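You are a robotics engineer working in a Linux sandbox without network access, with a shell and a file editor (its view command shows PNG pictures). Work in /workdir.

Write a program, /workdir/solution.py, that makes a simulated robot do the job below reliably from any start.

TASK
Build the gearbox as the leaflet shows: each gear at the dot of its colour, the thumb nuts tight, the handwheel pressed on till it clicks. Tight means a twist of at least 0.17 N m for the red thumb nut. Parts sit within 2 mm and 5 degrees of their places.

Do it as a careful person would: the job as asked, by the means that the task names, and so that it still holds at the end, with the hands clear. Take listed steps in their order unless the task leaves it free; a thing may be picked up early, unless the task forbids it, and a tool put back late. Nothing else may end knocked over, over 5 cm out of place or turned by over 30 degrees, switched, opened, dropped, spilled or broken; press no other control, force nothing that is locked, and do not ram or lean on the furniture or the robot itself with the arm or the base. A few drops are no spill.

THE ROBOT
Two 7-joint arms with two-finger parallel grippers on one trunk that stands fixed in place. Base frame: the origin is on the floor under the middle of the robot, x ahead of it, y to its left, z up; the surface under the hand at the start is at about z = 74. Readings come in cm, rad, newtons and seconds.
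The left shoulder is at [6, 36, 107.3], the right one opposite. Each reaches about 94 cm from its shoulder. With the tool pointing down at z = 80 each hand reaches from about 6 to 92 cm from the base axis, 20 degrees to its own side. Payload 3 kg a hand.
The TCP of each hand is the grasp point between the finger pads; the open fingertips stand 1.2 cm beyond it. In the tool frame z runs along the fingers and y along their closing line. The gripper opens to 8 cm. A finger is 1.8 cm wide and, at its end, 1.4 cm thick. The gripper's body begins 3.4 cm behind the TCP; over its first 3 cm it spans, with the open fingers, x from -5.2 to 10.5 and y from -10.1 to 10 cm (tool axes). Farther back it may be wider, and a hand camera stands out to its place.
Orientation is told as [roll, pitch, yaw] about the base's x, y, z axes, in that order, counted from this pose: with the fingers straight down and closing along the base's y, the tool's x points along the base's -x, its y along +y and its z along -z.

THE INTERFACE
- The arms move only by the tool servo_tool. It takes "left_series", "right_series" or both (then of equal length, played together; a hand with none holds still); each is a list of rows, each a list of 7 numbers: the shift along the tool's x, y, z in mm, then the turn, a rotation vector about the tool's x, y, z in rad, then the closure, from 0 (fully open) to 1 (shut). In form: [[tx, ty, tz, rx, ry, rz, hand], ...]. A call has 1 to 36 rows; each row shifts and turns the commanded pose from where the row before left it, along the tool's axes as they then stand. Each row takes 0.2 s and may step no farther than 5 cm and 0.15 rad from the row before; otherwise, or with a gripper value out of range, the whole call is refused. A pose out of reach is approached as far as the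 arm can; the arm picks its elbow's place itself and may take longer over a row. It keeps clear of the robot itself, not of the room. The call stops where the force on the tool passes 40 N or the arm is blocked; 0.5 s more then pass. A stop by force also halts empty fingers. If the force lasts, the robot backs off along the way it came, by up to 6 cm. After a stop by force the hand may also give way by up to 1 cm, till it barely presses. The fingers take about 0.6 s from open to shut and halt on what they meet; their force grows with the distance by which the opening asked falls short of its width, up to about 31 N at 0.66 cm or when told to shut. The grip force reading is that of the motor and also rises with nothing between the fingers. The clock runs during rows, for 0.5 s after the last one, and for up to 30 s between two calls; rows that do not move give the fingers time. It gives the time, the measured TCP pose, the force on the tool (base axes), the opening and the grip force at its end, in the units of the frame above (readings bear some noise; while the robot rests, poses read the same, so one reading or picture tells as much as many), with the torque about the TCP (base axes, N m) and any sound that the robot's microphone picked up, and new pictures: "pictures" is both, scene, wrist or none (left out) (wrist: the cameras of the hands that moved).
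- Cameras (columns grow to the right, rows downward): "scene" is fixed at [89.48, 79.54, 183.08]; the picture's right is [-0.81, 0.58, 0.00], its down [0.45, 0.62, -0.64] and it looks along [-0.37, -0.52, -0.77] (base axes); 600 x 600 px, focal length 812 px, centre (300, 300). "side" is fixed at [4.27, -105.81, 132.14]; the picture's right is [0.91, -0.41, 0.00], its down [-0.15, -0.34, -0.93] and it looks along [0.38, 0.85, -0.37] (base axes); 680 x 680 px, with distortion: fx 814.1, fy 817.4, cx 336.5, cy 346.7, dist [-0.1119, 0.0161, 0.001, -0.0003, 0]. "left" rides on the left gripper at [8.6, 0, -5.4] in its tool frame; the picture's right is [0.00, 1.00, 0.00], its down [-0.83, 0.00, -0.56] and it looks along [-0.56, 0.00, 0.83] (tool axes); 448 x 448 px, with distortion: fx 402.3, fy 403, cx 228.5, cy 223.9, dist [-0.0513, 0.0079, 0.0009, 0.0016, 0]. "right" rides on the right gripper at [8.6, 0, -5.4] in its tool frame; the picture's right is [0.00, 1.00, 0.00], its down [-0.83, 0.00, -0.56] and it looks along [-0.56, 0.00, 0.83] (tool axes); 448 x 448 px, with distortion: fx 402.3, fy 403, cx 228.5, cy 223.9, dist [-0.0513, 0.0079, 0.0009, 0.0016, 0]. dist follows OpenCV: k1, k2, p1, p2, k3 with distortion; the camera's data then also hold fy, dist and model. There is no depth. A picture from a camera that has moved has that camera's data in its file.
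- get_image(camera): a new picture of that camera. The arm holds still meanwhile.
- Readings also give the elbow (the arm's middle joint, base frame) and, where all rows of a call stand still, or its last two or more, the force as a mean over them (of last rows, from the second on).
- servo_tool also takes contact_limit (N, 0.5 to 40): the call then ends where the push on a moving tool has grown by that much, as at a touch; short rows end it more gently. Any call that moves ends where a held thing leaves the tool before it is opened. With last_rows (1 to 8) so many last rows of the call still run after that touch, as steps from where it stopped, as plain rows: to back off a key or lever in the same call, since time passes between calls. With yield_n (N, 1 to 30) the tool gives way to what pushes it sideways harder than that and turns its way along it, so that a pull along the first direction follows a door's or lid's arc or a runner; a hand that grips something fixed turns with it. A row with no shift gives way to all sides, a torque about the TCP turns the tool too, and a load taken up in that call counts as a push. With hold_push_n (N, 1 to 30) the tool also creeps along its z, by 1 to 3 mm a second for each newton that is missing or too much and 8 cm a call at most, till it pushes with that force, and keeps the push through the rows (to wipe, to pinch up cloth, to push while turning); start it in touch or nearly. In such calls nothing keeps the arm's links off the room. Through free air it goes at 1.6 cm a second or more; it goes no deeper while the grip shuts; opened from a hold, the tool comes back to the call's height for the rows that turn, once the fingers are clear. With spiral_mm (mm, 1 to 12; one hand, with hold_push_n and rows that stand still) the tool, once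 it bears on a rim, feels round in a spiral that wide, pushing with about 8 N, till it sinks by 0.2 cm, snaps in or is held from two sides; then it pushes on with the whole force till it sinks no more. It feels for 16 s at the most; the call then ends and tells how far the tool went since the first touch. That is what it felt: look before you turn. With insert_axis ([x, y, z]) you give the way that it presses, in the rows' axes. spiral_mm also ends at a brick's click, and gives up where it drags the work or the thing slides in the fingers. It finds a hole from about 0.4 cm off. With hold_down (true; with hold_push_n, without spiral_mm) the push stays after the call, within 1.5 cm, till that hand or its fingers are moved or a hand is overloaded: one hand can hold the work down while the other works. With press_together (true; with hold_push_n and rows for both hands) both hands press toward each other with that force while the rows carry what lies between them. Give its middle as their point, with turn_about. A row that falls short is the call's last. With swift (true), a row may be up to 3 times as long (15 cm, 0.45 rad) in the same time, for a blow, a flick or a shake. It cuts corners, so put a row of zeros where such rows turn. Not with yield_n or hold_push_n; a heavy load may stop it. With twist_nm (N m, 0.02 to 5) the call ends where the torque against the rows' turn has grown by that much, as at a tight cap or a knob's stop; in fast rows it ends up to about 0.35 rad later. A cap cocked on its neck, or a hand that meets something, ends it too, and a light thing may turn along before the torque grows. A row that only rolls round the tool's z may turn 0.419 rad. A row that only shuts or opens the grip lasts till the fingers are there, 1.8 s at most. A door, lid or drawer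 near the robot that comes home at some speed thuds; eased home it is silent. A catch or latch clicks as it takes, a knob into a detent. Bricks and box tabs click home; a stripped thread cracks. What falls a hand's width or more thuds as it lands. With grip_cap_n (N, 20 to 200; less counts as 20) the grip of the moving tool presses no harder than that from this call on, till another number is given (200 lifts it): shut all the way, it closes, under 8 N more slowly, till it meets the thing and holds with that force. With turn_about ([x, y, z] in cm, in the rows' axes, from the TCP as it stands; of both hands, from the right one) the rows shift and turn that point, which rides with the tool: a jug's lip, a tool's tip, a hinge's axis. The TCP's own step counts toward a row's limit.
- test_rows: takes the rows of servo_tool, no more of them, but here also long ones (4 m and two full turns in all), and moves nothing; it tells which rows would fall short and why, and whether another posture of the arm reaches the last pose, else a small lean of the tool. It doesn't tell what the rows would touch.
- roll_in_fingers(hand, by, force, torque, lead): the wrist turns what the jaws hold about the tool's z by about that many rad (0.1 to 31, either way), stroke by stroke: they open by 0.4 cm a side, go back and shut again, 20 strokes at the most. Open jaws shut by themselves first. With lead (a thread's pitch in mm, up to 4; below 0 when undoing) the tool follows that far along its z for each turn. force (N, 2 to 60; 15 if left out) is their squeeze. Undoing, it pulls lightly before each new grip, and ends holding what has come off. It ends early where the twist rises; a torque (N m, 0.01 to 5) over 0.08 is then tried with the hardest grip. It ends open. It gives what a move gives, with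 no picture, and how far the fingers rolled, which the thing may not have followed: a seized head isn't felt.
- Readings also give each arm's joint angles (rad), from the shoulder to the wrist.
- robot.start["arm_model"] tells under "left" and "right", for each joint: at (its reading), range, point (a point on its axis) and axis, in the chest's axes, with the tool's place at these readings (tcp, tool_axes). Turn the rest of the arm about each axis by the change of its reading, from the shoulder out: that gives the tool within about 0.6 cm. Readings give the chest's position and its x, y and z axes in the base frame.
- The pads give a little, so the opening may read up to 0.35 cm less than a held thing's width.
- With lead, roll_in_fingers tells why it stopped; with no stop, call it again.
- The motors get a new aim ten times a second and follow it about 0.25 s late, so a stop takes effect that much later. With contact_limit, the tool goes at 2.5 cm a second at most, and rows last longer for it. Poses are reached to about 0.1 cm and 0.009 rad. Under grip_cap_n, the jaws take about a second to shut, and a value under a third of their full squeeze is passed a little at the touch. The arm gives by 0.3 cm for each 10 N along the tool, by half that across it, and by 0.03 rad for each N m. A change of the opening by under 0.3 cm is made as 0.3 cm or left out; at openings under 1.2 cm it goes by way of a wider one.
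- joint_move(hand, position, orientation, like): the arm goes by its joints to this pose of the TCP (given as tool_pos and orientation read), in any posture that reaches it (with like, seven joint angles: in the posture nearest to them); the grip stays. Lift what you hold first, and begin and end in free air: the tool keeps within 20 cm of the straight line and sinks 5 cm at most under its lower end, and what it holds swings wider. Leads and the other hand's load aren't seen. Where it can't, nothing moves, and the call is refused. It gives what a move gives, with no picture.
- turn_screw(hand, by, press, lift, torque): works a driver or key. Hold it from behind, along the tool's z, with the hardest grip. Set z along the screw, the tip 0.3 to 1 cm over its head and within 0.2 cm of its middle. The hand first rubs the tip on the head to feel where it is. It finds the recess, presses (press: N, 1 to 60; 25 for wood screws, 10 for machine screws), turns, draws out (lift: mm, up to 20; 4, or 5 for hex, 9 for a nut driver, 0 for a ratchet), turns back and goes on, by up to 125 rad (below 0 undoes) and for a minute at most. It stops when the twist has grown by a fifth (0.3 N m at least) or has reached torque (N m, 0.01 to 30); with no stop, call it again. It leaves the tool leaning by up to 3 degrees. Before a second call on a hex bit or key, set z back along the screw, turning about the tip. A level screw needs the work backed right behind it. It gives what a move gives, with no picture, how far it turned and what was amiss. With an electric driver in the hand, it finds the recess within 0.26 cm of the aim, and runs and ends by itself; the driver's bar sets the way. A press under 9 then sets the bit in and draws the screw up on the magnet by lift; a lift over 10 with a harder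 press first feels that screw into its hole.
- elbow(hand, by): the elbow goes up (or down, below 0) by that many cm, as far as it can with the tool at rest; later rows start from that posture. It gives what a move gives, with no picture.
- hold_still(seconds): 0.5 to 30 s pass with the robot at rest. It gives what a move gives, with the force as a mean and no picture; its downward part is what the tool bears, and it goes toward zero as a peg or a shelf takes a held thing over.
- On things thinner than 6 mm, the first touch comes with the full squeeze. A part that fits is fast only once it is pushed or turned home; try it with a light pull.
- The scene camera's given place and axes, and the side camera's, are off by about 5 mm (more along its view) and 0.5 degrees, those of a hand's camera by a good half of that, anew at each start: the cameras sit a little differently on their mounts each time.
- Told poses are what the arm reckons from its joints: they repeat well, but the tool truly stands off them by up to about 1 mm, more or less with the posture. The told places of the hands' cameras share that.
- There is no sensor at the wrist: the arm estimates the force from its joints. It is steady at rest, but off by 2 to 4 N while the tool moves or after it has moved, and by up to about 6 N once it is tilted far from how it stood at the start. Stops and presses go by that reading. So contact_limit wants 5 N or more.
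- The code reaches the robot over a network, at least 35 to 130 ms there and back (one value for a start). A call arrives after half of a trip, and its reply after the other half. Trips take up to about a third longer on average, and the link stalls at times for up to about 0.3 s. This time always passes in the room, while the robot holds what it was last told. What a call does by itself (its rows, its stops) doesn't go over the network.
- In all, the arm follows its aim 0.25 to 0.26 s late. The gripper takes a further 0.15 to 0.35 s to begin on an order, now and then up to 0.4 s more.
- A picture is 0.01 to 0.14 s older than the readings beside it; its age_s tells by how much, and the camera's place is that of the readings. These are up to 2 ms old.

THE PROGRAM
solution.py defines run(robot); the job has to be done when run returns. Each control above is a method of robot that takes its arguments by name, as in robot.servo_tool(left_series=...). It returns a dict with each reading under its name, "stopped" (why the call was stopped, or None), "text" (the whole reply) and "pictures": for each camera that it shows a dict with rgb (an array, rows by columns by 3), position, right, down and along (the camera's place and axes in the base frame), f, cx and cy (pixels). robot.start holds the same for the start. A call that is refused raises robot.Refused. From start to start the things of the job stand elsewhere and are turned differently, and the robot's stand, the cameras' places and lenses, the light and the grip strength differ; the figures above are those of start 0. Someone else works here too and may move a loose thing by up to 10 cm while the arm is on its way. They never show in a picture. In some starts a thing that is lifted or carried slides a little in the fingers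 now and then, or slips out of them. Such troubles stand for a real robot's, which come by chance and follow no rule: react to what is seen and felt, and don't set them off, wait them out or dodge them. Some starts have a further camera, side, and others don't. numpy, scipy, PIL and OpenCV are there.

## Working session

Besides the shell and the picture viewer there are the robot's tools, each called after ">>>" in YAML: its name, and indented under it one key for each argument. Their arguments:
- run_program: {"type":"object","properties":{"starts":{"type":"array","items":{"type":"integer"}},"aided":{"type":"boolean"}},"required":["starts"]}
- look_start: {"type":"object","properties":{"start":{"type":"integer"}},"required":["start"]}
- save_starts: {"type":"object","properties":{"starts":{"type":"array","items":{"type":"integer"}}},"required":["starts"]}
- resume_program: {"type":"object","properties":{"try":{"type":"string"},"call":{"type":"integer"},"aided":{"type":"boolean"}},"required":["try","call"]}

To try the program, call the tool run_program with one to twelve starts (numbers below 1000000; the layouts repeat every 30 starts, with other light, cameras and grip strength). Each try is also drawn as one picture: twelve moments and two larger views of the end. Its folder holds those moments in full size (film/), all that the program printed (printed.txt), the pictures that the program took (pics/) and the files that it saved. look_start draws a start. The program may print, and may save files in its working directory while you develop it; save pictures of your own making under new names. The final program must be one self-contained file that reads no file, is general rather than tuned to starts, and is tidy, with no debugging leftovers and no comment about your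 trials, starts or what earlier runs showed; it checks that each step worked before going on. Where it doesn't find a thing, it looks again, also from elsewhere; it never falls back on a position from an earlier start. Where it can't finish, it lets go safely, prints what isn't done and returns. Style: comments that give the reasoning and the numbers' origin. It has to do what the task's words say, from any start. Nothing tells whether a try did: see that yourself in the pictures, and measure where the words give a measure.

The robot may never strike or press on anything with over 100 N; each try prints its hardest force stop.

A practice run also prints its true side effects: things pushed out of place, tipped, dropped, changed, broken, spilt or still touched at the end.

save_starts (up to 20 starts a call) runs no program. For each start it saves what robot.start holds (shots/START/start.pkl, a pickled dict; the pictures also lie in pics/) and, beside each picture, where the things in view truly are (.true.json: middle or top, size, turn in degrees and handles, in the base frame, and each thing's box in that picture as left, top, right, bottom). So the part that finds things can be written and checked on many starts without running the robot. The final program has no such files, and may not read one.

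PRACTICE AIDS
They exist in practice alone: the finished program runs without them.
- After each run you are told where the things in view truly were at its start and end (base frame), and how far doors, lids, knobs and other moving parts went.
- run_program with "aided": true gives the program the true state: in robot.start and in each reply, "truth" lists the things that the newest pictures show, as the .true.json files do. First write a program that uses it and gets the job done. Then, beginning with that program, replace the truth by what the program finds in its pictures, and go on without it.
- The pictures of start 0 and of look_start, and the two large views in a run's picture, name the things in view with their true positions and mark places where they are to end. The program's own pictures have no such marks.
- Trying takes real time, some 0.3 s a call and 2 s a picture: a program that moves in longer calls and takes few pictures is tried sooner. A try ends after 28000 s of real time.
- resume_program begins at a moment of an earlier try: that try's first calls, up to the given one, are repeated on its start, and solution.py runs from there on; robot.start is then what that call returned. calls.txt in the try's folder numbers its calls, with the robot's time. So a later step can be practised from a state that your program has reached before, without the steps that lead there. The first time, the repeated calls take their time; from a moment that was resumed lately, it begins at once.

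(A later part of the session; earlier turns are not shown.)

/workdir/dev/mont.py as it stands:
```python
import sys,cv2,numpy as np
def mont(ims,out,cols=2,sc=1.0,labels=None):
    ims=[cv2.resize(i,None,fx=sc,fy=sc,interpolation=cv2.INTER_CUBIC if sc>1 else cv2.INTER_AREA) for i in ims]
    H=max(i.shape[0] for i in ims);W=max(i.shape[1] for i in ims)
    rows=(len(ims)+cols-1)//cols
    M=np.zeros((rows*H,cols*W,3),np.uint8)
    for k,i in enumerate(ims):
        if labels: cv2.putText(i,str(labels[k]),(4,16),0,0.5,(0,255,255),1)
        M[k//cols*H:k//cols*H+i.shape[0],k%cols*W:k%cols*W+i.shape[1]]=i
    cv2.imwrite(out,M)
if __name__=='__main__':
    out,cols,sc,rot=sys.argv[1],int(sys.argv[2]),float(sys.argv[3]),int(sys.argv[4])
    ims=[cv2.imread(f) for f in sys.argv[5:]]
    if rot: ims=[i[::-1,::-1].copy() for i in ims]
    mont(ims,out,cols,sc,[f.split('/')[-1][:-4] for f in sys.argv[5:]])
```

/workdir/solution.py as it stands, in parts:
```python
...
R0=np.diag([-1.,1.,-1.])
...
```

View /workdir/v/a.png

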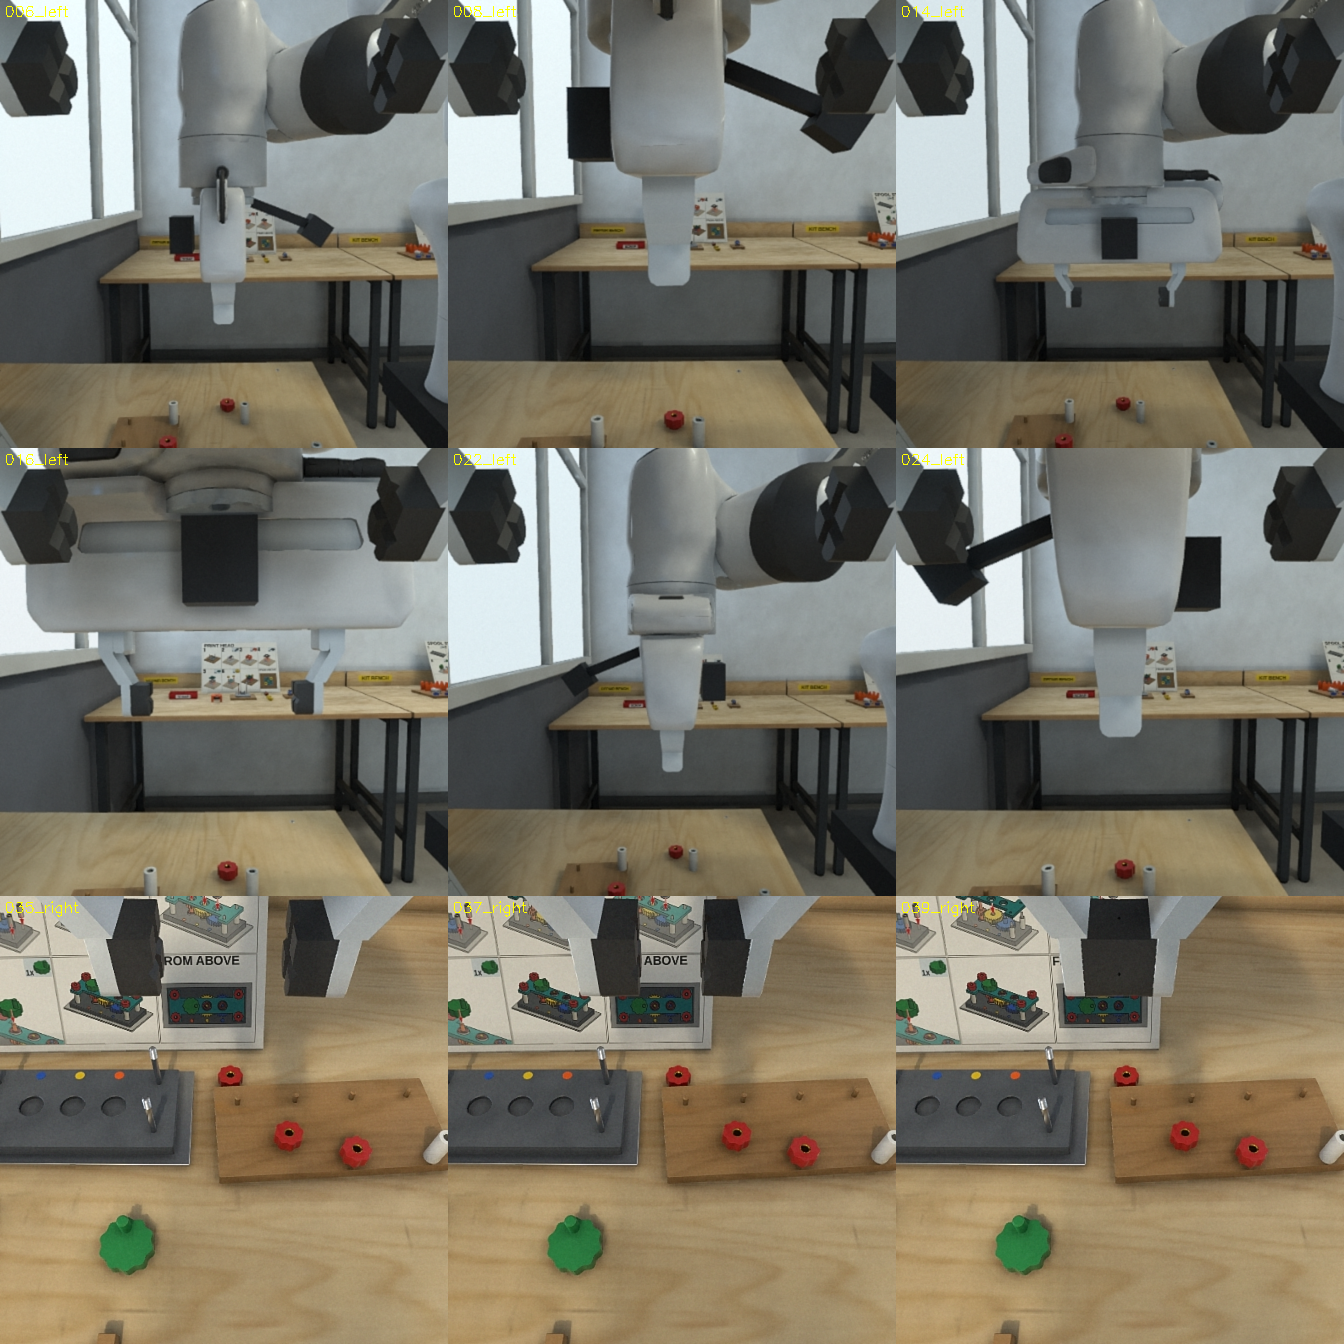

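View /workdir/v/b.png

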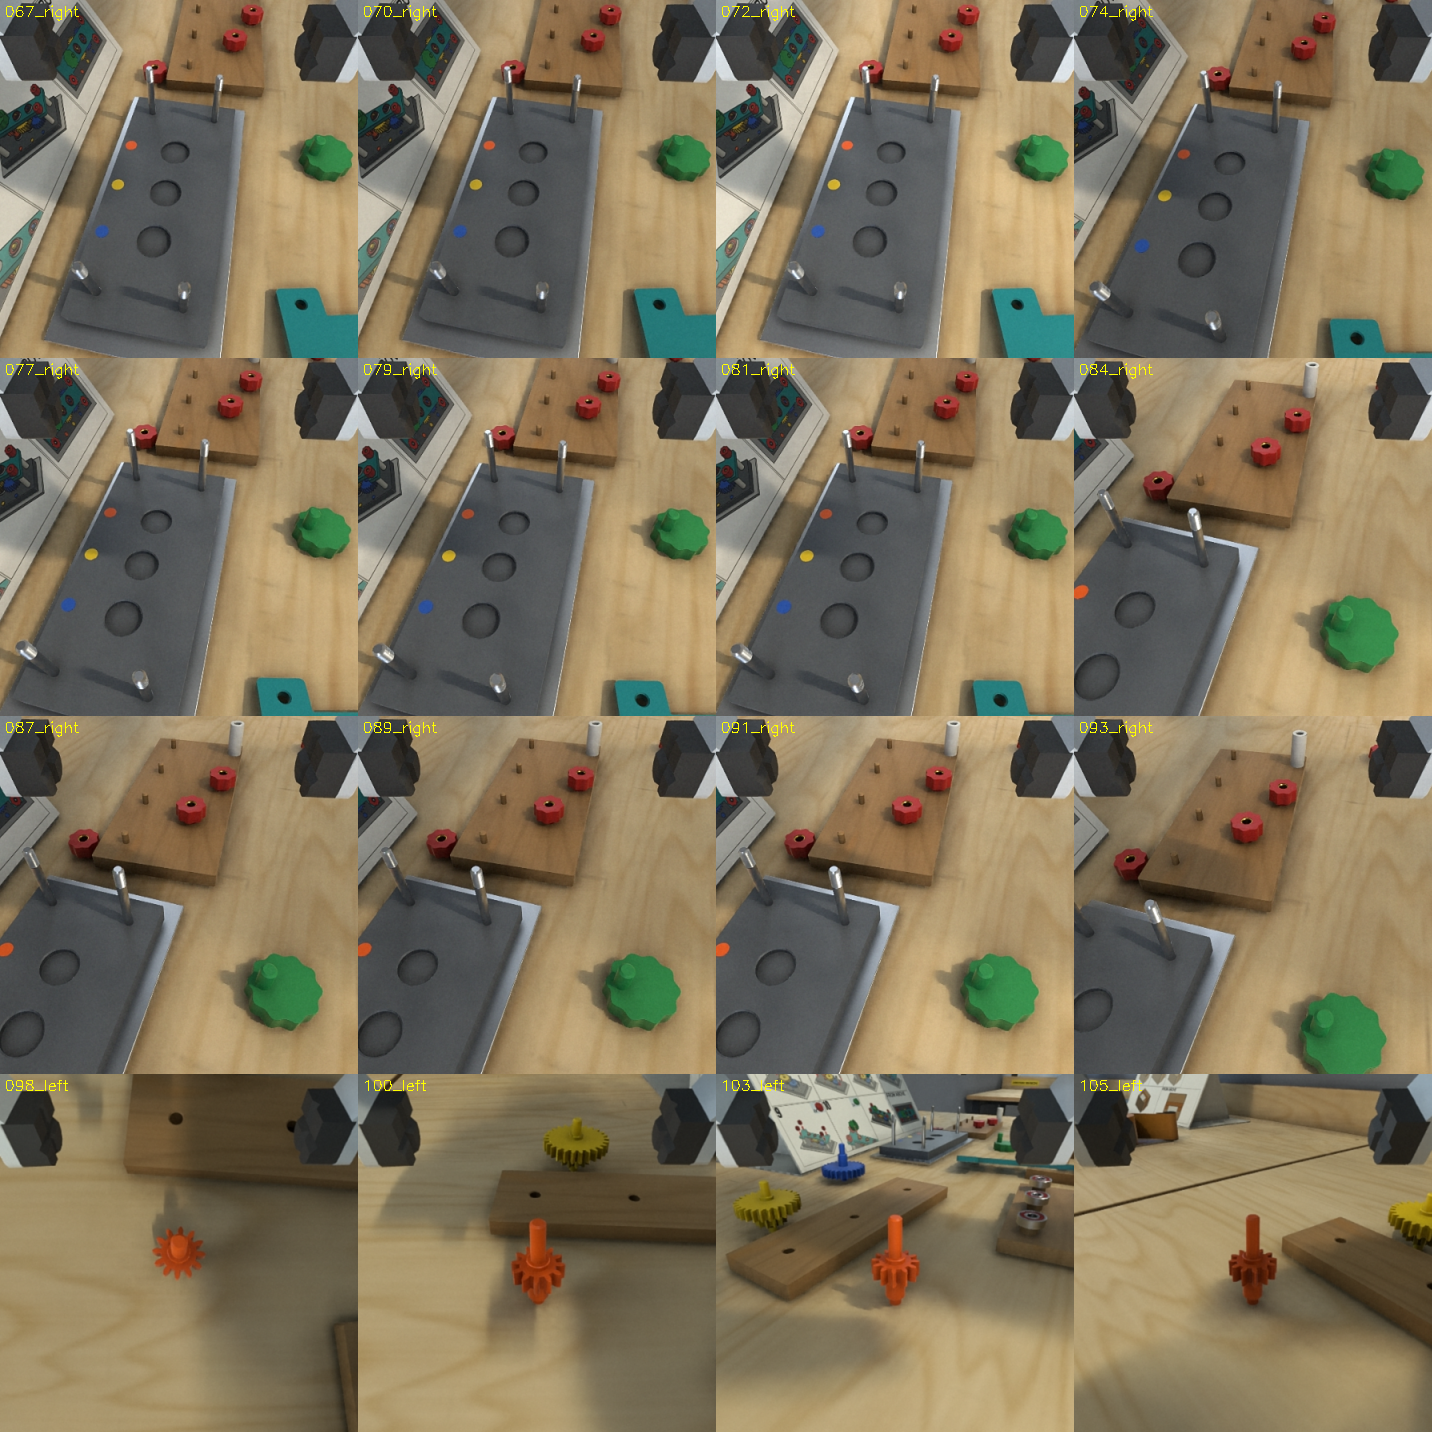

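```bash
cd /workdir; cat > dev/lib1.py <<'EOF'
import numpy as np, cv2, pickle, time, os
from scipy.spatial.transform import Rotation as Rot
DOWN=np.diag([-1.,1.,-1.]); UP=np.array([0,0,1.])
def turn(v): return cv2.Rodrigues(np.asarray(v,float))[0]
def turn_of(R): return Rot.from_matrix(R).as_rotvec()
def R_of(o): return Rot.from_euler('xyz',o).as_matrix()@DOWN
def o_of(R): return Rot.from_matrix(R@DOWN).as_euler('xyz')
def Rdown(yaw=0,pitch=0,roll=0): return R_of(np.radians([roll,pitch,yaw]))
def wrap(a): return (a+np.pi)%(2*np.pi)-np.pi
def swing(a,b):
    c=np.cross(a,b); n=np.linalg.norm(c)
    return c*0 if n<1e-9 else c/n*np.arctan2(n,a@b)
class Arm:
    def __init__(s,bot,name):
        s.b=bot; s.name=name; s.side=1 if name=='left' else -1; s.cl=0
        m=bot.r.start['arm_model'][name]; c=np.array(bot.r.start['chest position'])
        s.at=np.array(m['at']); s.lim=np.array(m['range']); s.pts=np.array(m['point'])+c; s.ax=np.array(m['axis']); s.ax/=np.linalg.norm(s.ax,axis=1)[:,None]
        s.tcp=np.array(m['tcp'])+c; s.axes=np.array(m['tool_axes']).T
    @property
    def p(s): return np.array(s.b.st[s.name+'_tool_pos'])
    @property
    def R(s): return R_of(s.b.st[s.name+'_orientation'])
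    @property
    def q(s): return np.array(s.b.st[s.name+'_joint angles'])
    @property
    def F(s): return np.array(s.b.st[s.name+'_wrist_force'])
    @property
    def w(s): return s.b.st[s.name+'_grip_width']
    def fk(s,q):
        R=np.eye(3); t=np.zeros(3); P=[];A=[]
        for i in range(7):
            P.append(R@s.pts[i]+t); A.append(R@s.ax[i])
            Q=turn(s.ax[i]*(q[i]-s.at[i])); t=t+R@(s.pts[i]-Q@s.pts[i]); R=R@Q
        return R@s.tcp+t,R@s.axes,np.array(P),np.array(A)
    def split(s,p,R):
        sw=swing(-UP,R[:,2]); M=turn(-sw)@R@DOWN; yaw=np.arctan2(M[1,0],M[0,0])
        d=p-s.pts[0]; mid=np.arctan2(d[1],d[0])-s.side*np.pi/4
        return sw,mid+wrap(yaw-mid)
    def ik(s,p,R):
        p=np.array(p,float); sw,yaw=s.split(p,R); d=p-s.pts[0]; az=np.arctan2(d[1],d[0])
        q=np.array([-s.side*az,0.4,0,1.8,0,0.94,s.side*(yaw-az)])
        for it in range(40):
            t,M,P,A=s.fk(q); e=np.r_[(p-t)/50,turn_of(R@M.T)]
            if np.abs(e).max()<1e-4: return q
            J=np.vstack([np.cross(A,t-P).T/50,A.T]); J[:,2]=0
            dq=np.linalg.solve(J.T@J+1e-4*np.eye(7),J.T@e); q=q+dq*min(1,0.4/np.abs(dq).max())
    def rows(s,p,R,cl=None,step=4.0,p0=None,R0=None):
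        p0=s.p if p0 is None else p0; R0=s.R if R0 is None else R0; p=np.array(p,float)
        (s0,y0),(s1,y1)=s.split(p0,R0),s.split(p,R)
        n=max(1,int(np.ceil(max(np.linalg.norm(p-p0)/step,(abs(y1-y0)+np.linalg.norm(s1-s0))/0.14))))
        cl=s.cl if cl is None else cl; s.cl=cl; out=[]; pa,Ra=p0,R0
        for i in range(1,n+1):
            u=i/n; pb=p0+(p-p0)*u; Rb=turn(s0+(s1-s0)*u)@turn(UP*(y0+(y1-y0)*u))@DOWN
            out.append([float(x) for x in list(10*Ra.T@(pb-pa))+list(turn_of(Ra.T@Rb))+[cl]]); pa,Ra=pb,Rb
        return out
    def servo(s,rows,**kw):
        for i in range(0,len(rows),36):
            s.b.st=s.b.r.servo_tool(**{s.name+'_series':rows[i:i+36]},**kw)
        return s.b.st
    def go(s,p,R,cl=None,step=4.0,**kw):
        st=s.servo(s.rows(p,R,cl,step),**kw)
        if st['stopped']: print('STOPPED',st['stopped'])
        return st
    def straighten(s):
        q=s.ik(s.p,s.R)
        if q is not None:
            s.b.st=s.b.r.joint_move(hand=s.name,position=list(s.p),orientation=list(o_of(s.R)),like=[float(x) for x in q])
    def snap(s,tag):
        pic=s.b.r.get_image(camera=s.name)['pictures'][s.name]
        s.b.log.append(dict(tag=tag,hand=s.name,pic=pic,p=s.p,R=s.R,q=s.q,w=s.w)); return pic
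    def show(s,tag=''):
        print(tag,s.b.st['time_s'],s.p,s.b.st[s.name+'_orientation'],'F',s.F,'T',s.b.st[s.name+'_ft_torque'],'w',s.w,s.b.st[s.name+'_grasp_force'],s.b.st['stopped'] or '',' | '.join(l for l in s.b.st['text'].split('\n') if not l.startswith(('left_','right_','chest','time_s')) and 'joints allow' not in l))
class Bot:
    def __init__(s,robot):
        s.r=robot; s.st=robot.start; s.log=[]; s.L=Arm(s,'left'); s.R=Arm(s,'right')
    def save(s): pickle.dump(s.log,open('log.pkl','wb'))
def look_at(p,d,az,el):
    R=Rdown(az,el-55.9)
    along=R@np.array([-0.561,0,0.828]); cam=np.array(p)-d*along
    return cam-R@np.array([8.6,0,-5.4]),R
EOF
cat dev/lib1.py > solution.py; cat >> solution.py <<'EOF'
def run(robot):
    b=Bot(robot); L,R=b.L,b.R
    L.go([45,40,105],Rdown(0))
    R.go([45,-5,90],Rdown(0)); R.show('a'); print(R.q,R.ik(R.p,R.R))
    R.straighten(); R.show('jm'); print(R.q)
    for d in [0.3]*4+[-0.3]*6+[1,1,-1,-1]:
        R.servo([[d,0,0,0,0,0,0]]); R.show('x%+.1f'%d)
    for d in [0.3]*3+[-0.3]*3:
        R.servo([[0,d,0,0,0,0,0]]); R.show('y%+.1f'%d)
    for i in range(3):
        R.go([48,-15,80],Rdown(0),cl=1); R.show('go')
    R.go([48,-15,74],Rdown(0),step=0.2,contact_limit=5); R.show('touch')
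    R.servo([[0,0,0,0,0,0,1]]*3); R.show('still')
    R.servo([[0,0,1,0,0,0,1]]+[[0,0,0,0,0,0,1]]*2); R.show('+1')
    R.servo([[0,0,1,0,0,0,1]]+[[0,0,0,0,0,0,1]]*2); R.show('+1')
    R.servo([[0,0,2,0,0,0,1]]+[[0,0,0,0,0,0,1]]*2); R.show('+2')
    R.servo([[0,0,0,0,0,0,1]]*3); R.show('still')
    R.servo([[0,0,-10,0,0,0,1]]); R.show('-10')
    R.servo([[0,0,0,0,0,0,1]]*15,hold_push_n=10); R.show('push10')
    R.servo([[0,0,0,0,0,0,1]]*3); R.show('still')
    R.servo([[0,0,-10,0,0,0,1]]); R.show('-10')
    R.go([48,-15,74],Rdown(0),step=1,contact_limit=5); R.show('touch fast')
    R.servo([[0,0,-10,0,0,0,1]]); R.show('-10')
    R.go([50,-5,92],Rdown(0),cl=0)
    for A,azs in ((R,(0,45,90,135,180,90,0,-60)),(L,(0,-45,-90,-135,-180,-90,0,60))):
        for az in azs:
            A.go(*look_at([65.5,5.8,76],22,az,56)); A.straighten(); A.snap('cal'); A.show('cal%d'%az)
        for az,el,d in [(0,80,24),(0,40,24),(0,56,32),(0,56,18),(20*-A.side,35,22)]:
            A.go(*look_at([64,5.8,76],d,az,el)); A.straighten(); A.snap('cal')
        if A is R:
            R.go([52,-5,92],Rdown(0))
            for tag,c in (('wheel',[51.5,-5,75]),('spacer',[46.8,-28.2,75.6]),('nut',[49.5,-31.5,75])):
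                for az,el,d in [(0,80,15),(0,45,14),(60,35,15),(-60,35,15)]:
                    p,M=look_at(c,d,az,el)
                    if p[2]<81: p[2]=81
                    R.go(p,M); R.snap(tag)
                R.go(R.p+[0,0,8],Rdown(0))
            R.go([45,-35,105],Rdown(0))
    b.save()
EOF
```

```text
(no output)
```

>>> run_program:
  starts: [0]

```text
start 0: the program ran to its end; ended at 167 s after 146 calls; force stops 0; side effects: none; picture: runs/005_start0/film.png
truly, at the start (base frame, cm): gearbox base middle [62.8, 5.8, 77.3], turned 90.0 degrees; orange pinion middle [46.1, 47.1, 76.9], turned -65.0 degrees; yellow double gear middle [60.8, 43.7, 76.4], turned 93.0 degrees; blue output gear middle [64.6, 28.2, 76.4], turned 32.0 degrees; ball bearing middle [40.4, 35.5, 76.4], turned -86.0 degrees; ball bearing middle [40.8, 30.1, 76.4], turned -86.0 degrees; ball bearing middle [41.2, 24.7, 76.4], turned -86.0 degrees; ball bearing middle [35.0, 35.1, 76.4], turned -86.0 degrees; ball bearing middle [35.4, 29.7, 76.4], turned -86.0 degrees; ball bearing middle [35.8, 24.3, 76.4], turned -86.0 degrees; white spacer middle [46.8, -28.2, 75.6], turned 173.0 degrees; white spacer middle [34.0, -12.9, 75.6], turned 138.0 degrees; white spacer middle [37.9, -17.5, 75.6], turned 160.0 degrees; white spacer middle [57.8, -26.1, 77.0], turned -140.0 degrees; teal top plate middle [44.5, 12.9, 75.3], turned -169.0 degrees; red thumb nut middle [66.9, -8.8, 74.7], turned 89.0 degrees
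truly, at the end (base frame, cm): gearbox base middle [62.8, 5.8, 77.3], turned 90.0 degrees; orange pinion middle [46.1, 47.1, 76.9], turned -65.0 degrees; yellow double gear middle [60.8, 43.7, 76.4], turned 93.0 degrees; blue output gear middle [64.6, 28.2, 76.4], turned 32.0 degrees; ball bearing middle [40.4, 35.5, 76.4], turned -86.0 degrees; ball bearing middle [40.8, 30.1, 76.4], turned -86.0 degrees; ball bearing middle [41.2, 24.7, 76.4], turned -86.0 degrees; ball bearing middle [35.0, 35.1, 76.4], turned -86.0 degrees; ball bearing middle [35.4, 29.7, 76.4], turned -86.0 degrees; ball bearing middle [35.8, 24.3, 76.4], turned -86.0 degrees; white spacer middle [46.8, -28.2, 75.6], turned 173.0 degrees; white spacer middle [34.0, -12.9, 75.6], turned 138.0 degrees; white spacer middle [37.9, -17.5, 75.6], turned 160.0 degrees; white spacer middle [57.8, -26.1, 77.0], turned -140.0 degrees; teal top plate middle [44.5, 12.9, 75.3], turned -169.0 degrees; red thumb nut middle [66.9, -8.8, 74.7], turned 89.0 degrees
, 0.003] F [ 0.6  1.5 -0.3] T [-0.16, 0.09, -0.12] w 0.0 24.4  
STOPPED stopped in row 2 (right hand): the force on the tool changed by as much as was asked; the commanded pose now lies on the row's line, as far along as the tool got
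touch fast 39.8 [ 47.99 -14.98  75.23] [-0.002, -0.003, 0.005] F [ 0.1 -0.4  3.8] T [0.05, 0.1, 0.05] w 0.0 24.8 stopped in row 2 (right hand): the force on the tool changed by as much as was asked; the commanded pose now lies on the row's line, as far along as the tool got stopped in row 2 (right hand): the force on the tool changed by as much as was asked; the commanded pose now lies on the row's line, as far along as the tool got
-10 40.5 [ 47.97 -15.01  76.19] [-0.004, -0.003, 0.005] F [-0.3  0.  -0.2] T [0.03, 0.03, -0.15] w 0.0 24.2  
cal0 44.4 [61.84  5.75 88.81] [0.004, 0.0, -0.003] F [-1.1  0.6  1. ] T [-0.09, 0.03, -0.04] w 7.99 0.0  
cal45 47.2 [62.81  3.25 88.82] [-0.005, 0.003, 0.785] F [-1.2  0.8  1.6] T [-0.02, 0.06, 0.0] w 7.99 0.0  
cal90 50.0 [65.48  2.19 88.82] [0.002, 0.003, 1.573] F [-0.7  0.2  0. ] T [-0.02, -0.08, -0.08] w 7.99 0.2  
cal135 52.8 [68.2   3.07 88.83] [0.005, 0.004, 2.358] F [ 0.9 -1.5  0.7] T [0.16, 0.18, -0.13] w 7.99 0.0  
cal180 55.6 [69.23  5.76 88.8 ] [0.001, 0.0, -3.142] F [ 1.2 -0.4  0.2] T [0.09, 0.07, -0.13] w 7.99 0.1  
cal90 59.9 [65.5   1.99 88.74] [-0.002, 0.007, 1.578] F [ 0.2 -0.7 -0.2] T [0.17, 0.2, -0.13] w 7.99 0.0  
cal0 64.1 [61.82  5.76 88.93] [0.0, 0.0, -0.012] F [-0.8  0.2  0.4] T [0.09, -0.03, -0.1] w 7.99 0.1  
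cal-60 67.4 [63.72  8.99 88.79] [-0.001, 0.003, -1.044] F [-0.4  2.3  0.7] T [-0.2, 0.06, -0.17] w 7.99 0.2  
cal0 129.5 [61.78  5.7  88.78] [0.005, 0.009, 0.0] F [-0.9 -0.5 -0.9] T [0.15, -0.14, 0.04] w 7.99 0.1  
cal-45 132.2 [62.85  8.5  88.81] [0.002, -0.004, -0.782] F [-0.7 -1.6  0.5] T [0.22, -0.1, 0.04] w 7.99 0.0  
cal-90 135.0 [65.46  9.46 88.8 ] [0.002, -0.002, -1.574] F [ 0.5 -0.2  1.3] T [0.11, 0.01, 0.07] w 7.99 0.0  
cal-135 137.9 [68.17  8.5  88.82] [-0.002, 0.002, -2.358] F [ 0.3 -0.2 -0.2] T [0.1, -0.05, 0.16] w 7.99 0.1  
cal-180 140.6 [69.17  5.74 88.82] [-0.002, -0.003, 3.14] F [ 1.  -0.7  0.1] T [0.1, 0.25, 0.1] w 7.99 0.1  
cal-90 144.9 [65.52  9.56 88.89] [0.0, 0.003, -1.573] F [ 0.7 -0.3  0.4] T [-0.06, 0.01, 0.02] w 7.99 0.2  
cal0 149.1 [61.83  5.83 88.78] [0.0, 0.002, 0.0] F [-0.3 -0.9  0.2] T [0.14, -0.01, 0.17] w 7.99 0.0  
cal60 152.3 [63.68  2.6  88.87] [0.003, 0.003, 1.053] F [ 0.3 -1.5  0. ] T [0.29, -0.02, 0.2] w 7.99 0.0
```

```bash
cd /workdir; head -45 $(ls -d runs/* | tail -1)/printed.txt
```

```text
a 3.2 [44.95 -5.   90.  ] [-0.002, -0.001, 0.002] F [1.  0.1 3. ] T [-0.01, -0.03, -0.25] w 7.99 0.1  
[ 0.415  0.136  0.253  2.403 -0.065  0.609  0.717] [ 0.67286022  0.13172129  0.          2.4030931  -0.00381224  0.6071833
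  0.67403008]
jm 4.3 [44.9  -4.97 89.96] [0.0, 0.0, 0.002] F [-0.3 -0.6  0.5] T [0.14, 0.02, -0.03] w 7.99 0.1  
[ 6.560e-01  1.330e-01  1.700e-02  2.405e+00 -2.000e-03  6.060e-01
  6.720e-01]
x+0.3 5.1 [44.93 -5.   89.96] [0.0, 0.0, 0.002] F [ 0.9 -0.3 -0.1] T [0.14, 0.15, -0.06] w 7.99 0.2  
x+0.3 5.8 [44.93 -5.   89.96] [0.0, 0.0, 0.002] F [ 0.9 -0.2  0.1] T [0.13, 0.15, -0.06] w 7.99 0.0  
x+0.3 6.6 [44.93 -5.   89.96] [0.0, 0.0, 0.002] F [ 0.8 -0.3 -0.3] T [0.14, 0.14, -0.05] w 7.99 0.0  
x+0.3 7.4 [44.76 -5.01 89.97] [0.0, 0.0, 0.002] F [0.6 1.2 0.6] T [-0.2, 0.17, -0.14] w 7.99 0.0  
x-0.3 8.1 [44.77 -5.01 89.97] [0.0, 0.0, 0.002] F [0.5 1.2 0.8] T [-0.2, 0.16, -0.15] w 7.99 0.2  
x-0.3 8.9 [44.96 -5.01 89.97] [0.0, 0.0, 0.002] F [ 0.  -0.4 -0.2] T [0.08, 0.06, -0.15] w 7.99 0.0  
x-0.3 9.6 [44.95 -5.01 89.96] [0.0, 0.0, 0.002] F [-0.2 -0.5 -0.2] T [0.08, 0.05, -0.15] w 7.99 0.0  
x-0.3 10.4 [44.95 -5.   89.97] [0.0, 0.0, 0.002] F [-0.1 -0.5 -0.2] T [0.08, 0.06, -0.15] w 7.99 0.0  
x-0.3 11.2 [44.95 -5.   89.97] [0.0, 0.0, 0.002] F [-0.3 -0.6 -0.2] T [0.09, 0.03, -0.15] w 7.99 0.0  
x-0.3 11.9 [44.95 -5.   89.97] [0.0, 0.0, 0.002] F [-0.2 -0.5 -0.3] T [0.08, 0.04, -0.16] w 7.99 0.1  
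x+1.0 12.7 [44.95 -5.   89.97] [0.0, 0.0, 0.002] F [-0.2 -0.7 -0.3] T [0.1, 0.05, -0.15] w 7.99 0.0  
x+1.0 13.4 [44.79 -5.02 89.96] [0.0, 0.0, 0.002] F [0.8 1.1 0.9] T [0.01, 0.16, -0.09] w 7.99 0.0  
x-1.0 14.2 [44.94 -4.99 89.96] [0.0, 0.0, 0.002] F [-0.6 -0.3  1.1] T [0.05, 0.11, -0.08] w 7.99 0.0  
x-1.0 15.1 [45.   -5.01 89.96] [0.0, 0.0, 0.002] F [-1.3  0.8  1.4] T [-0.11, -0.07, -0.11] w 7.99 0.1  
y+0.3 15.9 [44.98 -4.98 89.97] [0.0, 0.0, 0.002] F [-0.9  0.2  1.8] T [-0.04, 0.0, -0.1] w 7.99 0.0  
y+0.3 16.6 [44.98 -4.98 89.97] [0.0, 0.0, 0.002] F [-0.8  0.4  1.8] T [-0.05, 0.02, -0.09] w 7.99 0.0  
y+0.3 17.4 [44.98 -4.98 89.96] [0.0, 0.0, 0.002] F [-0.9  0.2  1.7] T [-0.04, 0.0, -0.11] w 7.99 0.2  
y-0.3 18.2 [44.98 -4.98 89.97] [0.0, 0.0, 0.002] F [-1.   0.3  1.8] T [-0.04, -0.02, -0.09] w 7.99 0.1  
y-0.3 18.9 [44.98 -4.98 89.96] [0.0, 0.0, 0.002] F [-1.   0.4  1.7] T [-0.06, -0.01, -0.09] w 7.99 0.0  
y-0.3 19.7 [44.98 -4.98 89.97] [0.0, 0.0, 0.002] F [-1.2  0.4  1.6] T [-0.06, -0.03, -0.1] w 7.99 0.0  
go 21.0 [ 48.04 -15.05  80.08] [0.0, 0.002, 0.006] F [ 0.2 -0.4  2.1] T [0.11, 0.06, -0.09] w 0.0 24.4  
go 21.8 [ 48.03 -15.05  79.97] [0.0, 0.002, -0.005] F [ 0.6 -0.8  0.7] T [0.15, 0.18, -0.2] w 0.0 24.1  
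go 22.6 [ 47.94 -14.99  79.99] [0.0, 0.0, -0.005] F [1.2 0.  0.4] T [0.18, 0.16, -0.18] w 0.0 24.6  
STOPPED stopped in row 17 (right hand): the force on the tool changed by as much as was asked; the commanded pose now lies on the row's line, as far along as the tool got
touch 26.6 [ 47.99 -14.95  76.98] [-0.005, -0.005, 0.003] F [-0.8 -0.6  0.7] T [0.04, -0.1, 0.02] w 0.0 24.7 stopped in row 17 (right hand): the force on the tool changed by as much as was asked; the commanded pose now lies on the row's line, as far along as the tool got stopped in row 17 (right hand): the force on the tool changed by as much as was asked; the commanded pose now lies on the row's line, as far along as the tool got
still 27.7 [ 47.99 -14.96  76.97] [-0.005, -0.005, 0.003] F [-0.9 -0.4  0.5] T [0.03, -0.12, 0.02] w 0.0 24.5  
+1 28.9 [ 47.99 -14.96  76.87] [-0.005, -0.005, 0.003] F [0.7 0.5 1.5] T [-0.08, 0.02, -0.08] w 0.0 24.2  
+1 30.0 [ 48.   -14.94  76.77] [-0.005, -0.005, 0.003] F [ 0.9 -0.5  0.6] T [0.03, 0.1, -0.1] w 0.0 24.6  
+2 31.2 [ 47.99 -14.96  76.57] [-0.005, -0.005, 0.003] F [-0.4 -0.8  2.1] T [-0.04, -0.05, -0.12] w 0.0 24.4  
still 32.4 [ 47.99 -14.96  76.58] [-0.005, -0.005, 0.003] F [-0.2 -0.8  2.3] T [-0.05, -0.03, -0.12] w 0.0 24.0  
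-10 33.1 [ 47.96 -14.97  77.58] [-0.007, -0.005, 0.003] F [ 0.  -0.9  0.2] T [0.13, 0.07, -0.19] w 0.0 24.0  
push10 36.7 [ 48.01 -14.94  75.22] [-0.004, -0.005, 0.005] F [-2.6 -2.  12.1] T [0.26, 0.3, -0.2] w 0.0 24.4  
still 37.8 [ 48.01 -14.94  75.22] [-0.004, -0.003, 0.005] F [-2.7 -2.2 11.9] T [0.27, 0.3, -0.2] w 0.0 23.9  
-10 38.6 [ 48.01 -15.    75.81] [-0.002, -0.003, 0.003] F [ 0.6  1.5 -0.3] T [-0.16, 0.09, -0.12] w 0.0 24.4  
STOPPED stopped in row 2 (right hand): the force on the tool changed by as much as was asked; the commanded pose now lies on the row's line, as far along as the tool got
touch fast 39.8 [ 47.99 -14.98  75.23] [-0.002, -0.003, 0.005] F [ 0.1 -0.4  3.8] T [0.05, 0.1, 0.05] w 0.0 24.8 stopped in row 2 (right hand): the force on the tool changed by as much as was asked; the commanded pose now lies on the row's line, as far along as the tool got stopped in row 2 (right hand): the force on the tool changed by as much as was asked; the commanded pose now lies on the row's line, as far along as the tool got
-10 40.5 [ 47.97 -15.01  76.19] [-0.004, -0.003, 0.005] F [-0.3  0.  -0.2] T [0.03, 0.03, -0.15] w 0.0 24.2  
cal0 44.4 [61.84  5.75 88.81] [0.004, 0.0, -0.003] F [-1.1  0.6  1. ] T [-0.09, 0.03, -0.04] w 7.99 0.0  
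cal45 47.2 [62.81  3.25 88.82] [-0.005, 0.003, 0.785] F [-1.2  0.8  1.6] T [-0.02, 0.06, 0.0] w 7.99 0.0  
```

```bash
cd /workdir
cat > dev/cal0.py <<'EOF'
import pickle,cv2,numpy as np,sys
sys.path.insert(0,'dev')
from lib1 import *
from scipy.optimize import least_squares
def project(pic,P,C=None,Rc=None):
    C=pic['position'] if C is None else C
    Rc=np.array([pic['right'],pic['down'],pic['along']]) if Rc is None else Rc
    X=(np.asarray(P)-C)@Rc.T; x=X[...,0]/X[...,2]; y=X[...,1]/X[...,2]
    k1,k2,p1,p2,k3=pic['dist']; r=x*x+y*y; g=1+k1*r+k2*r*r
    return np.stack([pic['f']*(x*g+2*p1*x*y+p2*(r+2*x*x))+pic['cx'],pic['fy']*(y*g+p1*(r+2*y*y)+2*p2*x*y)+pic['cy']],-1)
def corrected(pic,x):
    Rc=np.array([pic['right'],pic['down'],pic['along']])
    return pic['position']+x[:3]@Rc, turn(x[3:6]).T@Rc
def dots(pic,P):
    im=pic['rgb'].astype(float); out=[]
    for k,uv in enumerate(project(pic,P)):
        d=np.linalg.norm(P[k]-pic['position']); r=0.4*403/d; W=int(r+12)
        for it in range(2):
            u,v=np.round(uv).astype(int)
            if min(u,v)<W or max(u,v)>447-W: uv=np.array([np.nan]*2); break
            roi=im[v-W:v+W+1,u-W:u+W+1]
            s=[roi[...,2]-roi[...,0],roi[...,1]-roi[...,2],roi[...,0]-roi[...,1]][k]
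            n,lab,st,cen=cv2.connectedComponentsWithStats((s>0.6*np.sort(s.ravel())[-20]).astype(np.uint8))
            j=1+np.argmin(np.linalg.norm(cen[1:]-W,axis=1)); m=cv2.dilate((lab==j).astype(np.uint8),np.ones((5,5)))
            a=np.clip((s/np.median(s[lab==j])-0.3)/0.4,0,1)*m
            yy,xx=np.mgrid[-W:W+1,-W:W+1]; uv=np.array([u+(a*xx).sum()/a.sum(),v+(a*yy).sum()/a.sum()])
        out.append(uv)
    return np.array(out)
def calibrate(V,P0,show=True):
    D=[dots(v['pic'],P0) for v in V]
    def res(x):
        r=np.array([project(v['pic'],x[6:15].reshape(3,3),*corrected(v['pic'],x))-d for v,d in zip(V,D)])
        return np.nan_to_num(r).ravel()
    s=least_squares(res,np.r_[np.zeros(6),P0.ravel()],loss='soft_l1',f_scale=0.5)
    if show:
        print('cam',s.x[:3].round(3),np.degrees(s.x[3:6]).round(3)); print(s.x[6:].reshape(3,3).round(3)); print(res(s.x).reshape(-1,6).round(2))
        print('sd',np.sqrt(np.diag(np.linalg.inv(s.jac.T@s.jac))*0.3**2).round(3)[:9])
    return s.x
if __name__=='__main__':
    log=pickle.load(open('runs/005_start0/log.pkl','rb'))
    P0=np.array([[66.5,9.6,76.0],[66.5,5.8,76.0],[66.5,2.0,76.0]])
    for h in ('right','left'):
        V=[v for v in log if v['tag']=='cal' and v['hand']==h]
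        x=calibrate(V,P0); np.save(f'v/cal005_{h}.npy',x)
        for v in V[:3]:
            pic=v['pic']; print(((pic['position']-v['p'])@v['R']).round(3),(np.array([pic['right'],pic['down'],pic['along']])@v['R']).round(4).ravel())
EOF
python3 dev/cal0.py
```

```text
cam [ 0.004 -0.139 -0.445] [-0.026  0.425 -0.626]
[[66.338  9.672 76.013]
 [66.377  5.792 76.02 ]
 [66.418  1.911 76.029]]
[[-0.21  0.01 -0.26  0.04 -0.27  0.02]
 [-0.15  0.05 -0.23 -0.07 -0.37 -0.15]
 [ 0.67  1.32  0.67  1.5   0.66  1.74]
 [ 0.03 -0.22 -0.06 -0.1  -0.11  0.01]
 [ 0.1  -0.7   0.07 -0.66  0.16 -0.54]
 [ 0.17  0.01  0.2   0.01  0.1  -0.01]
 [ 0.13  0.31  0.05  0.31  0.03  0.32]
 [-0.27 -0.3  -0.12 -0.25 -0.08 -0.19]
 [-1.1   0.28 -1.25  0.24 -1.41  0.21]
 [-0.12  0.02 -0.14 -0.05 -0.07 -0.13]
 [ 0.59 -0.33  0.47 -0.37  0.36 -0.33]
 [ 0.34 -0.29  0.34 -0.28  0.5  -0.33]
 [-0.24  0.66 -0.16  0.52 -0.14  0.48]]
sd [0.036 0.035 0.125 0.001 0.002 0.005 0.022 0.023 0.03 ]
[ 8.62  -0.024 -5.39 ] [-1.300e-03  1.000e+00  1.700e-03 -8.268e-01 -1.000e-04 -5.624e-01
 -5.624e-01 -2.000e-03  8.269e-01]
[ 8.643 -0.059 -5.414] [ 6.0000e-04  1.0001e+00 -2.0000e-04 -8.2780e-01  4.0000e-04 -5.6100e-01
 -5.6100e-01  5.0000e-04  8.2780e-01]
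[ 8.756 -0.05  -5.404] [-3.000e-04  1.000e+00 -0.000e+00 -8.279e-01 -3.000e-04 -5.609e-01
 -5.609e-01 -2.000e-04  8.279e-01]
cam [ 0.062  0.049 -0.449] [-0.131  0.391  0.351]
[[66.254  9.714 75.742]
 [66.269  5.833 75.743]
 [66.286  1.952 75.744]]
[[-0.04  0.03 -0.09  0.03 -0.14  0.06]
 [-0.29 -0.6  -0.16 -0.62 -0.03 -0.72]
 [-0.77  2.29 -0.74  1.97 -0.66  1.6 ]
 [ 0.22 -0.28  0.27 -0.16  0.26 -0.08]
 [ 0.03 -0.18 -0.03 -0.16  0.04 -0.09]
 [ 0.33 -0.08  0.3  -0.12  0.31 -0.2 ]
 [-0.23 -0.1  -0.35 -0.05 -0.41 -0.07]
 [ 0.12  0.73  0.16  0.95  0.14  1.12]
 [ 1.09  0.02  1.03  0.05  0.95  0.06]
 [-0.04  0.08 -0.1  -0.01 -0.17 -0.1 ]
 [-0.27 -0.11 -0.39 -0.12 -0.53 -0.05]
 [-0.33 -0.09 -0.33 -0.11 -0.26 -0.15]
 [ 1.96  0.14  1.88  0.1   1.91  0.09]]
sd [0.034 0.03  0.124 0.001 0.001 0.005 0.022 0.024 0.026]
[ 8.658  0.037 -5.312] [ 4.000e-04  1.000e+00  3.000e-04 -8.264e-01  5.000e-04 -5.632e-01
 -5.632e-01 -0.000e+00  8.264e-01]
[ 8.662 -0.016 -5.355] [-4.000e-04  1.000e+00  6.000e-04 -8.264e-01 -0.000e+00 -5.631e-01
 -5.631e-01 -7.000e-04  8.265e-01]
[ 8.709e+00 -7.000e-03 -5.327e+00] [-8.000e-04  1.000e+00  2.000e-04 -8.268e-01 -5.000e-04 -5.624e-01
 -5.624e-01 -5.000e-04  8.268e-01]
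```

```bash
cd /workdir; cat > dev/t.py <<'EOF'
import sys; sys.path.insert(0,'dev')
from cal0 import *
np.set_printoptions(suppress=True,linewidth=200)
log=pickle.load(open('runs/005_start0/log.pkl','rb'))
for v in log:
    pic=v['pic']; M=np.array([pic['right'],pic['down'],pic['along']])@v['R']
    N=np.array([[0,1,0],[-0.8274,0,-0.5616],[-0.5616,0,0.8274]])
    print(v['tag'],v['hand'],((pic['position']-v['p'])@v['R']).round(3),(1000*turn_of(N.T@M)).round(1),pic['age_s'],o_of(v['R']).round(2),v['q'][2])
EOF
python3 dev/t.py
```

```text
cal right [ 8.62  -0.024 -5.39 ] [-1.7  1.  -1.2] 0.098 [ 0.  0. -0.] 0.01
cal right [ 8.643 -0.059 -5.414] [ 0.2 -0.7  0.6] 0.081 [-0.01  0.    0.79] 0.04
cal right [ 8.756 -0.05  -5.404] [ 0.  -0.9 -0.3] 0.071 [0.   0.   1.57] 0.021
cal right [ 8.719  0.029 -5.425] [ 0.7  1.2 -0.6] 0.071 [0.   0.   2.36] 0.019
cal right [ 8.65   0.052 -5.4  ] [1.  1.4 0.4] 0.081 [0.   0.   3.14] -0.003
cal right [ 8.679 -0.049 -5.409] [ 0.4 -0.  -1.3] 0.072 [-0.    0.01  1.58] 0.01
cal right [ 8.61  -0.043 -5.38 ] [-0.5  0.4 -1.4] 0.078 [ 0.    0.   -0.01] 0.0
cal right [ 8.548  0.005 -5.404] [-0.6  0.8 -0.3] 0.087 [-0.    0.   -1.04] -0.033
cal right [ 8.647 -0.039 -5.392] [-0.9  0.8  0.3] 0.086 [ 0.    0.42 -0.01] 0.002
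cal right [ 8.578 -0.087 -5.433] [-0.8  0.7  0.9] 0.098 [-0.   -0.28  0.  ] 0.0
cal right [ 8.561 -0.11  -5.41 ] [ 0.1  0.7 -1.2] 0.095 [0.   0.   0.01] 0.009
cal right [ 8.596 -0.067 -5.414] [-1.1  1.1 -1.2] 0.096 [ 0.  0. -0.] -0.002
cal right [ 8.624 -0.101 -5.394] [-0.2  0.2  0.5] 0.096 [ 0.   -0.37  0.35] -0.017
wheel right [ 8.574 -0.052 -5.392] [-0.4  1.  -1.1] 0.091 [-0.    0.42 -0.  ] 0.169
wheel right [ 8.599 -0.096 -5.388] [-0.6 -0.1  0. ] 0.076 [-0.   -0.19 -0.  ] -0.11
wheel right [ 8.634 -0.026 -5.43 ] [-0.7  0.3 -1.3] 0.092 [ 0.   -0.36  1.05] 0.485
wheel right [ 8.597 -0.04  -5.383] [0.4 1.9 1.5] 0.101 [-0.   -0.36 -1.05] -0.476
spacer right [ 8.569 -0.128 -5.378] [-0.8 -0.1 -0.9] 0.103 [-0.    0.42 -0.01] -0.215
spacer right [ 8.557 -0.091 -5.383] [-0.7  0.1 -0.5] 0.098 [-0.   -0.19  0.  ] -0.255
spacer right [ 8.753 -0.085 -5.401] [ 0.1  2.1 -0.9] 0.08 [ 0.   -0.37  1.05] 1.058
spacer right [ 8.552 -0.012 -5.387] [-1.6  0.5 -0.4] 0.089 [ 0.   -0.37 -1.05] -1.112
nut right [ 8.537 -0.105 -5.436] [ 1.  -1.4 -0.7] 0.099 [-0.    0.42 -0.  ] -2.361
nut right [ 8.59  -0.063 -5.396] [0.6 0.3 1.2] 0.094 [ 0.  -0.2 -0. ] -2.581
nut right [ 8.639 -0.053 -5.432] [ 0.4  0.7 -0.3] 0.093 [ 0.01 -0.36  1.05] -2.084
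nut right [ 8.551 -0.027 -5.363] [-1.4  1.9  0.4] 0.102 [-0.02 -0.32 -0.91] -2.745
cal left [ 8.658  0.037 -5.312] [-0.3  1.9  0.4] 0.09 [ 0.    0.01 -0.  ] 0.002
cal left [ 8.662 -0.016 -5.355] [-0.6  1.8 -0.4] 0.087 [ 0.   -0.   -0.78] 0.021
cal left [ 8.709 -0.007 -5.327] [-0.2  1.  -0.8] 0.1 [ 0.   -0.   -1.57] 0.021
cal left [ 8.567 -0.026 -5.303] [-0.1  1.8 -0.6] 0.087 [-0.    0.   -2.36] -0.01
cal left [ 8.574 -0.014 -5.336] [0.1 1.2 0.2] 0.103 [-0.   -0.    3.14] 0.026
cal left [ 8.646 -0.069 -5.334] [-1.   0.8  0.9] 0.073 [ 0.    0.   -1.57] 0.017
cal left [ 8.661  0.02  -5.303] [-0.1  1.1 -0.6] 0.083 [0. 0. 0.] 0.007
cal left [ 8.649  0.059 -5.324] [ 0.7  0.5 -2. ] 0.105 [0.   0.   1.05] -0.007
cal left [ 8.651 -0.037 -5.311] [-1.   0.6 -1.1] 0.074 [-0.    0.42  0.  ] 0.014
cal left [ 8.686  0.035 -5.339] [-0.6  1.2 -0.4] 0.081 [-0.   -0.28 -0.  ] -0.01
cal left [ 8.681  0.027 -5.313] [-1.1  0.9 -0. ] 0.099 [-0.  0. -0.] 0.044
cal left [ 8.671  0.027 -5.323] [-1.3  0.4  0.4] 0.076 [-0.  0. -0.] -0.01
cal left [ 8.696 -0.057 -5.357] [-1.5  0.  -1.3] 0.106 [ 0.   -0.37 -0.35] -0.012
```

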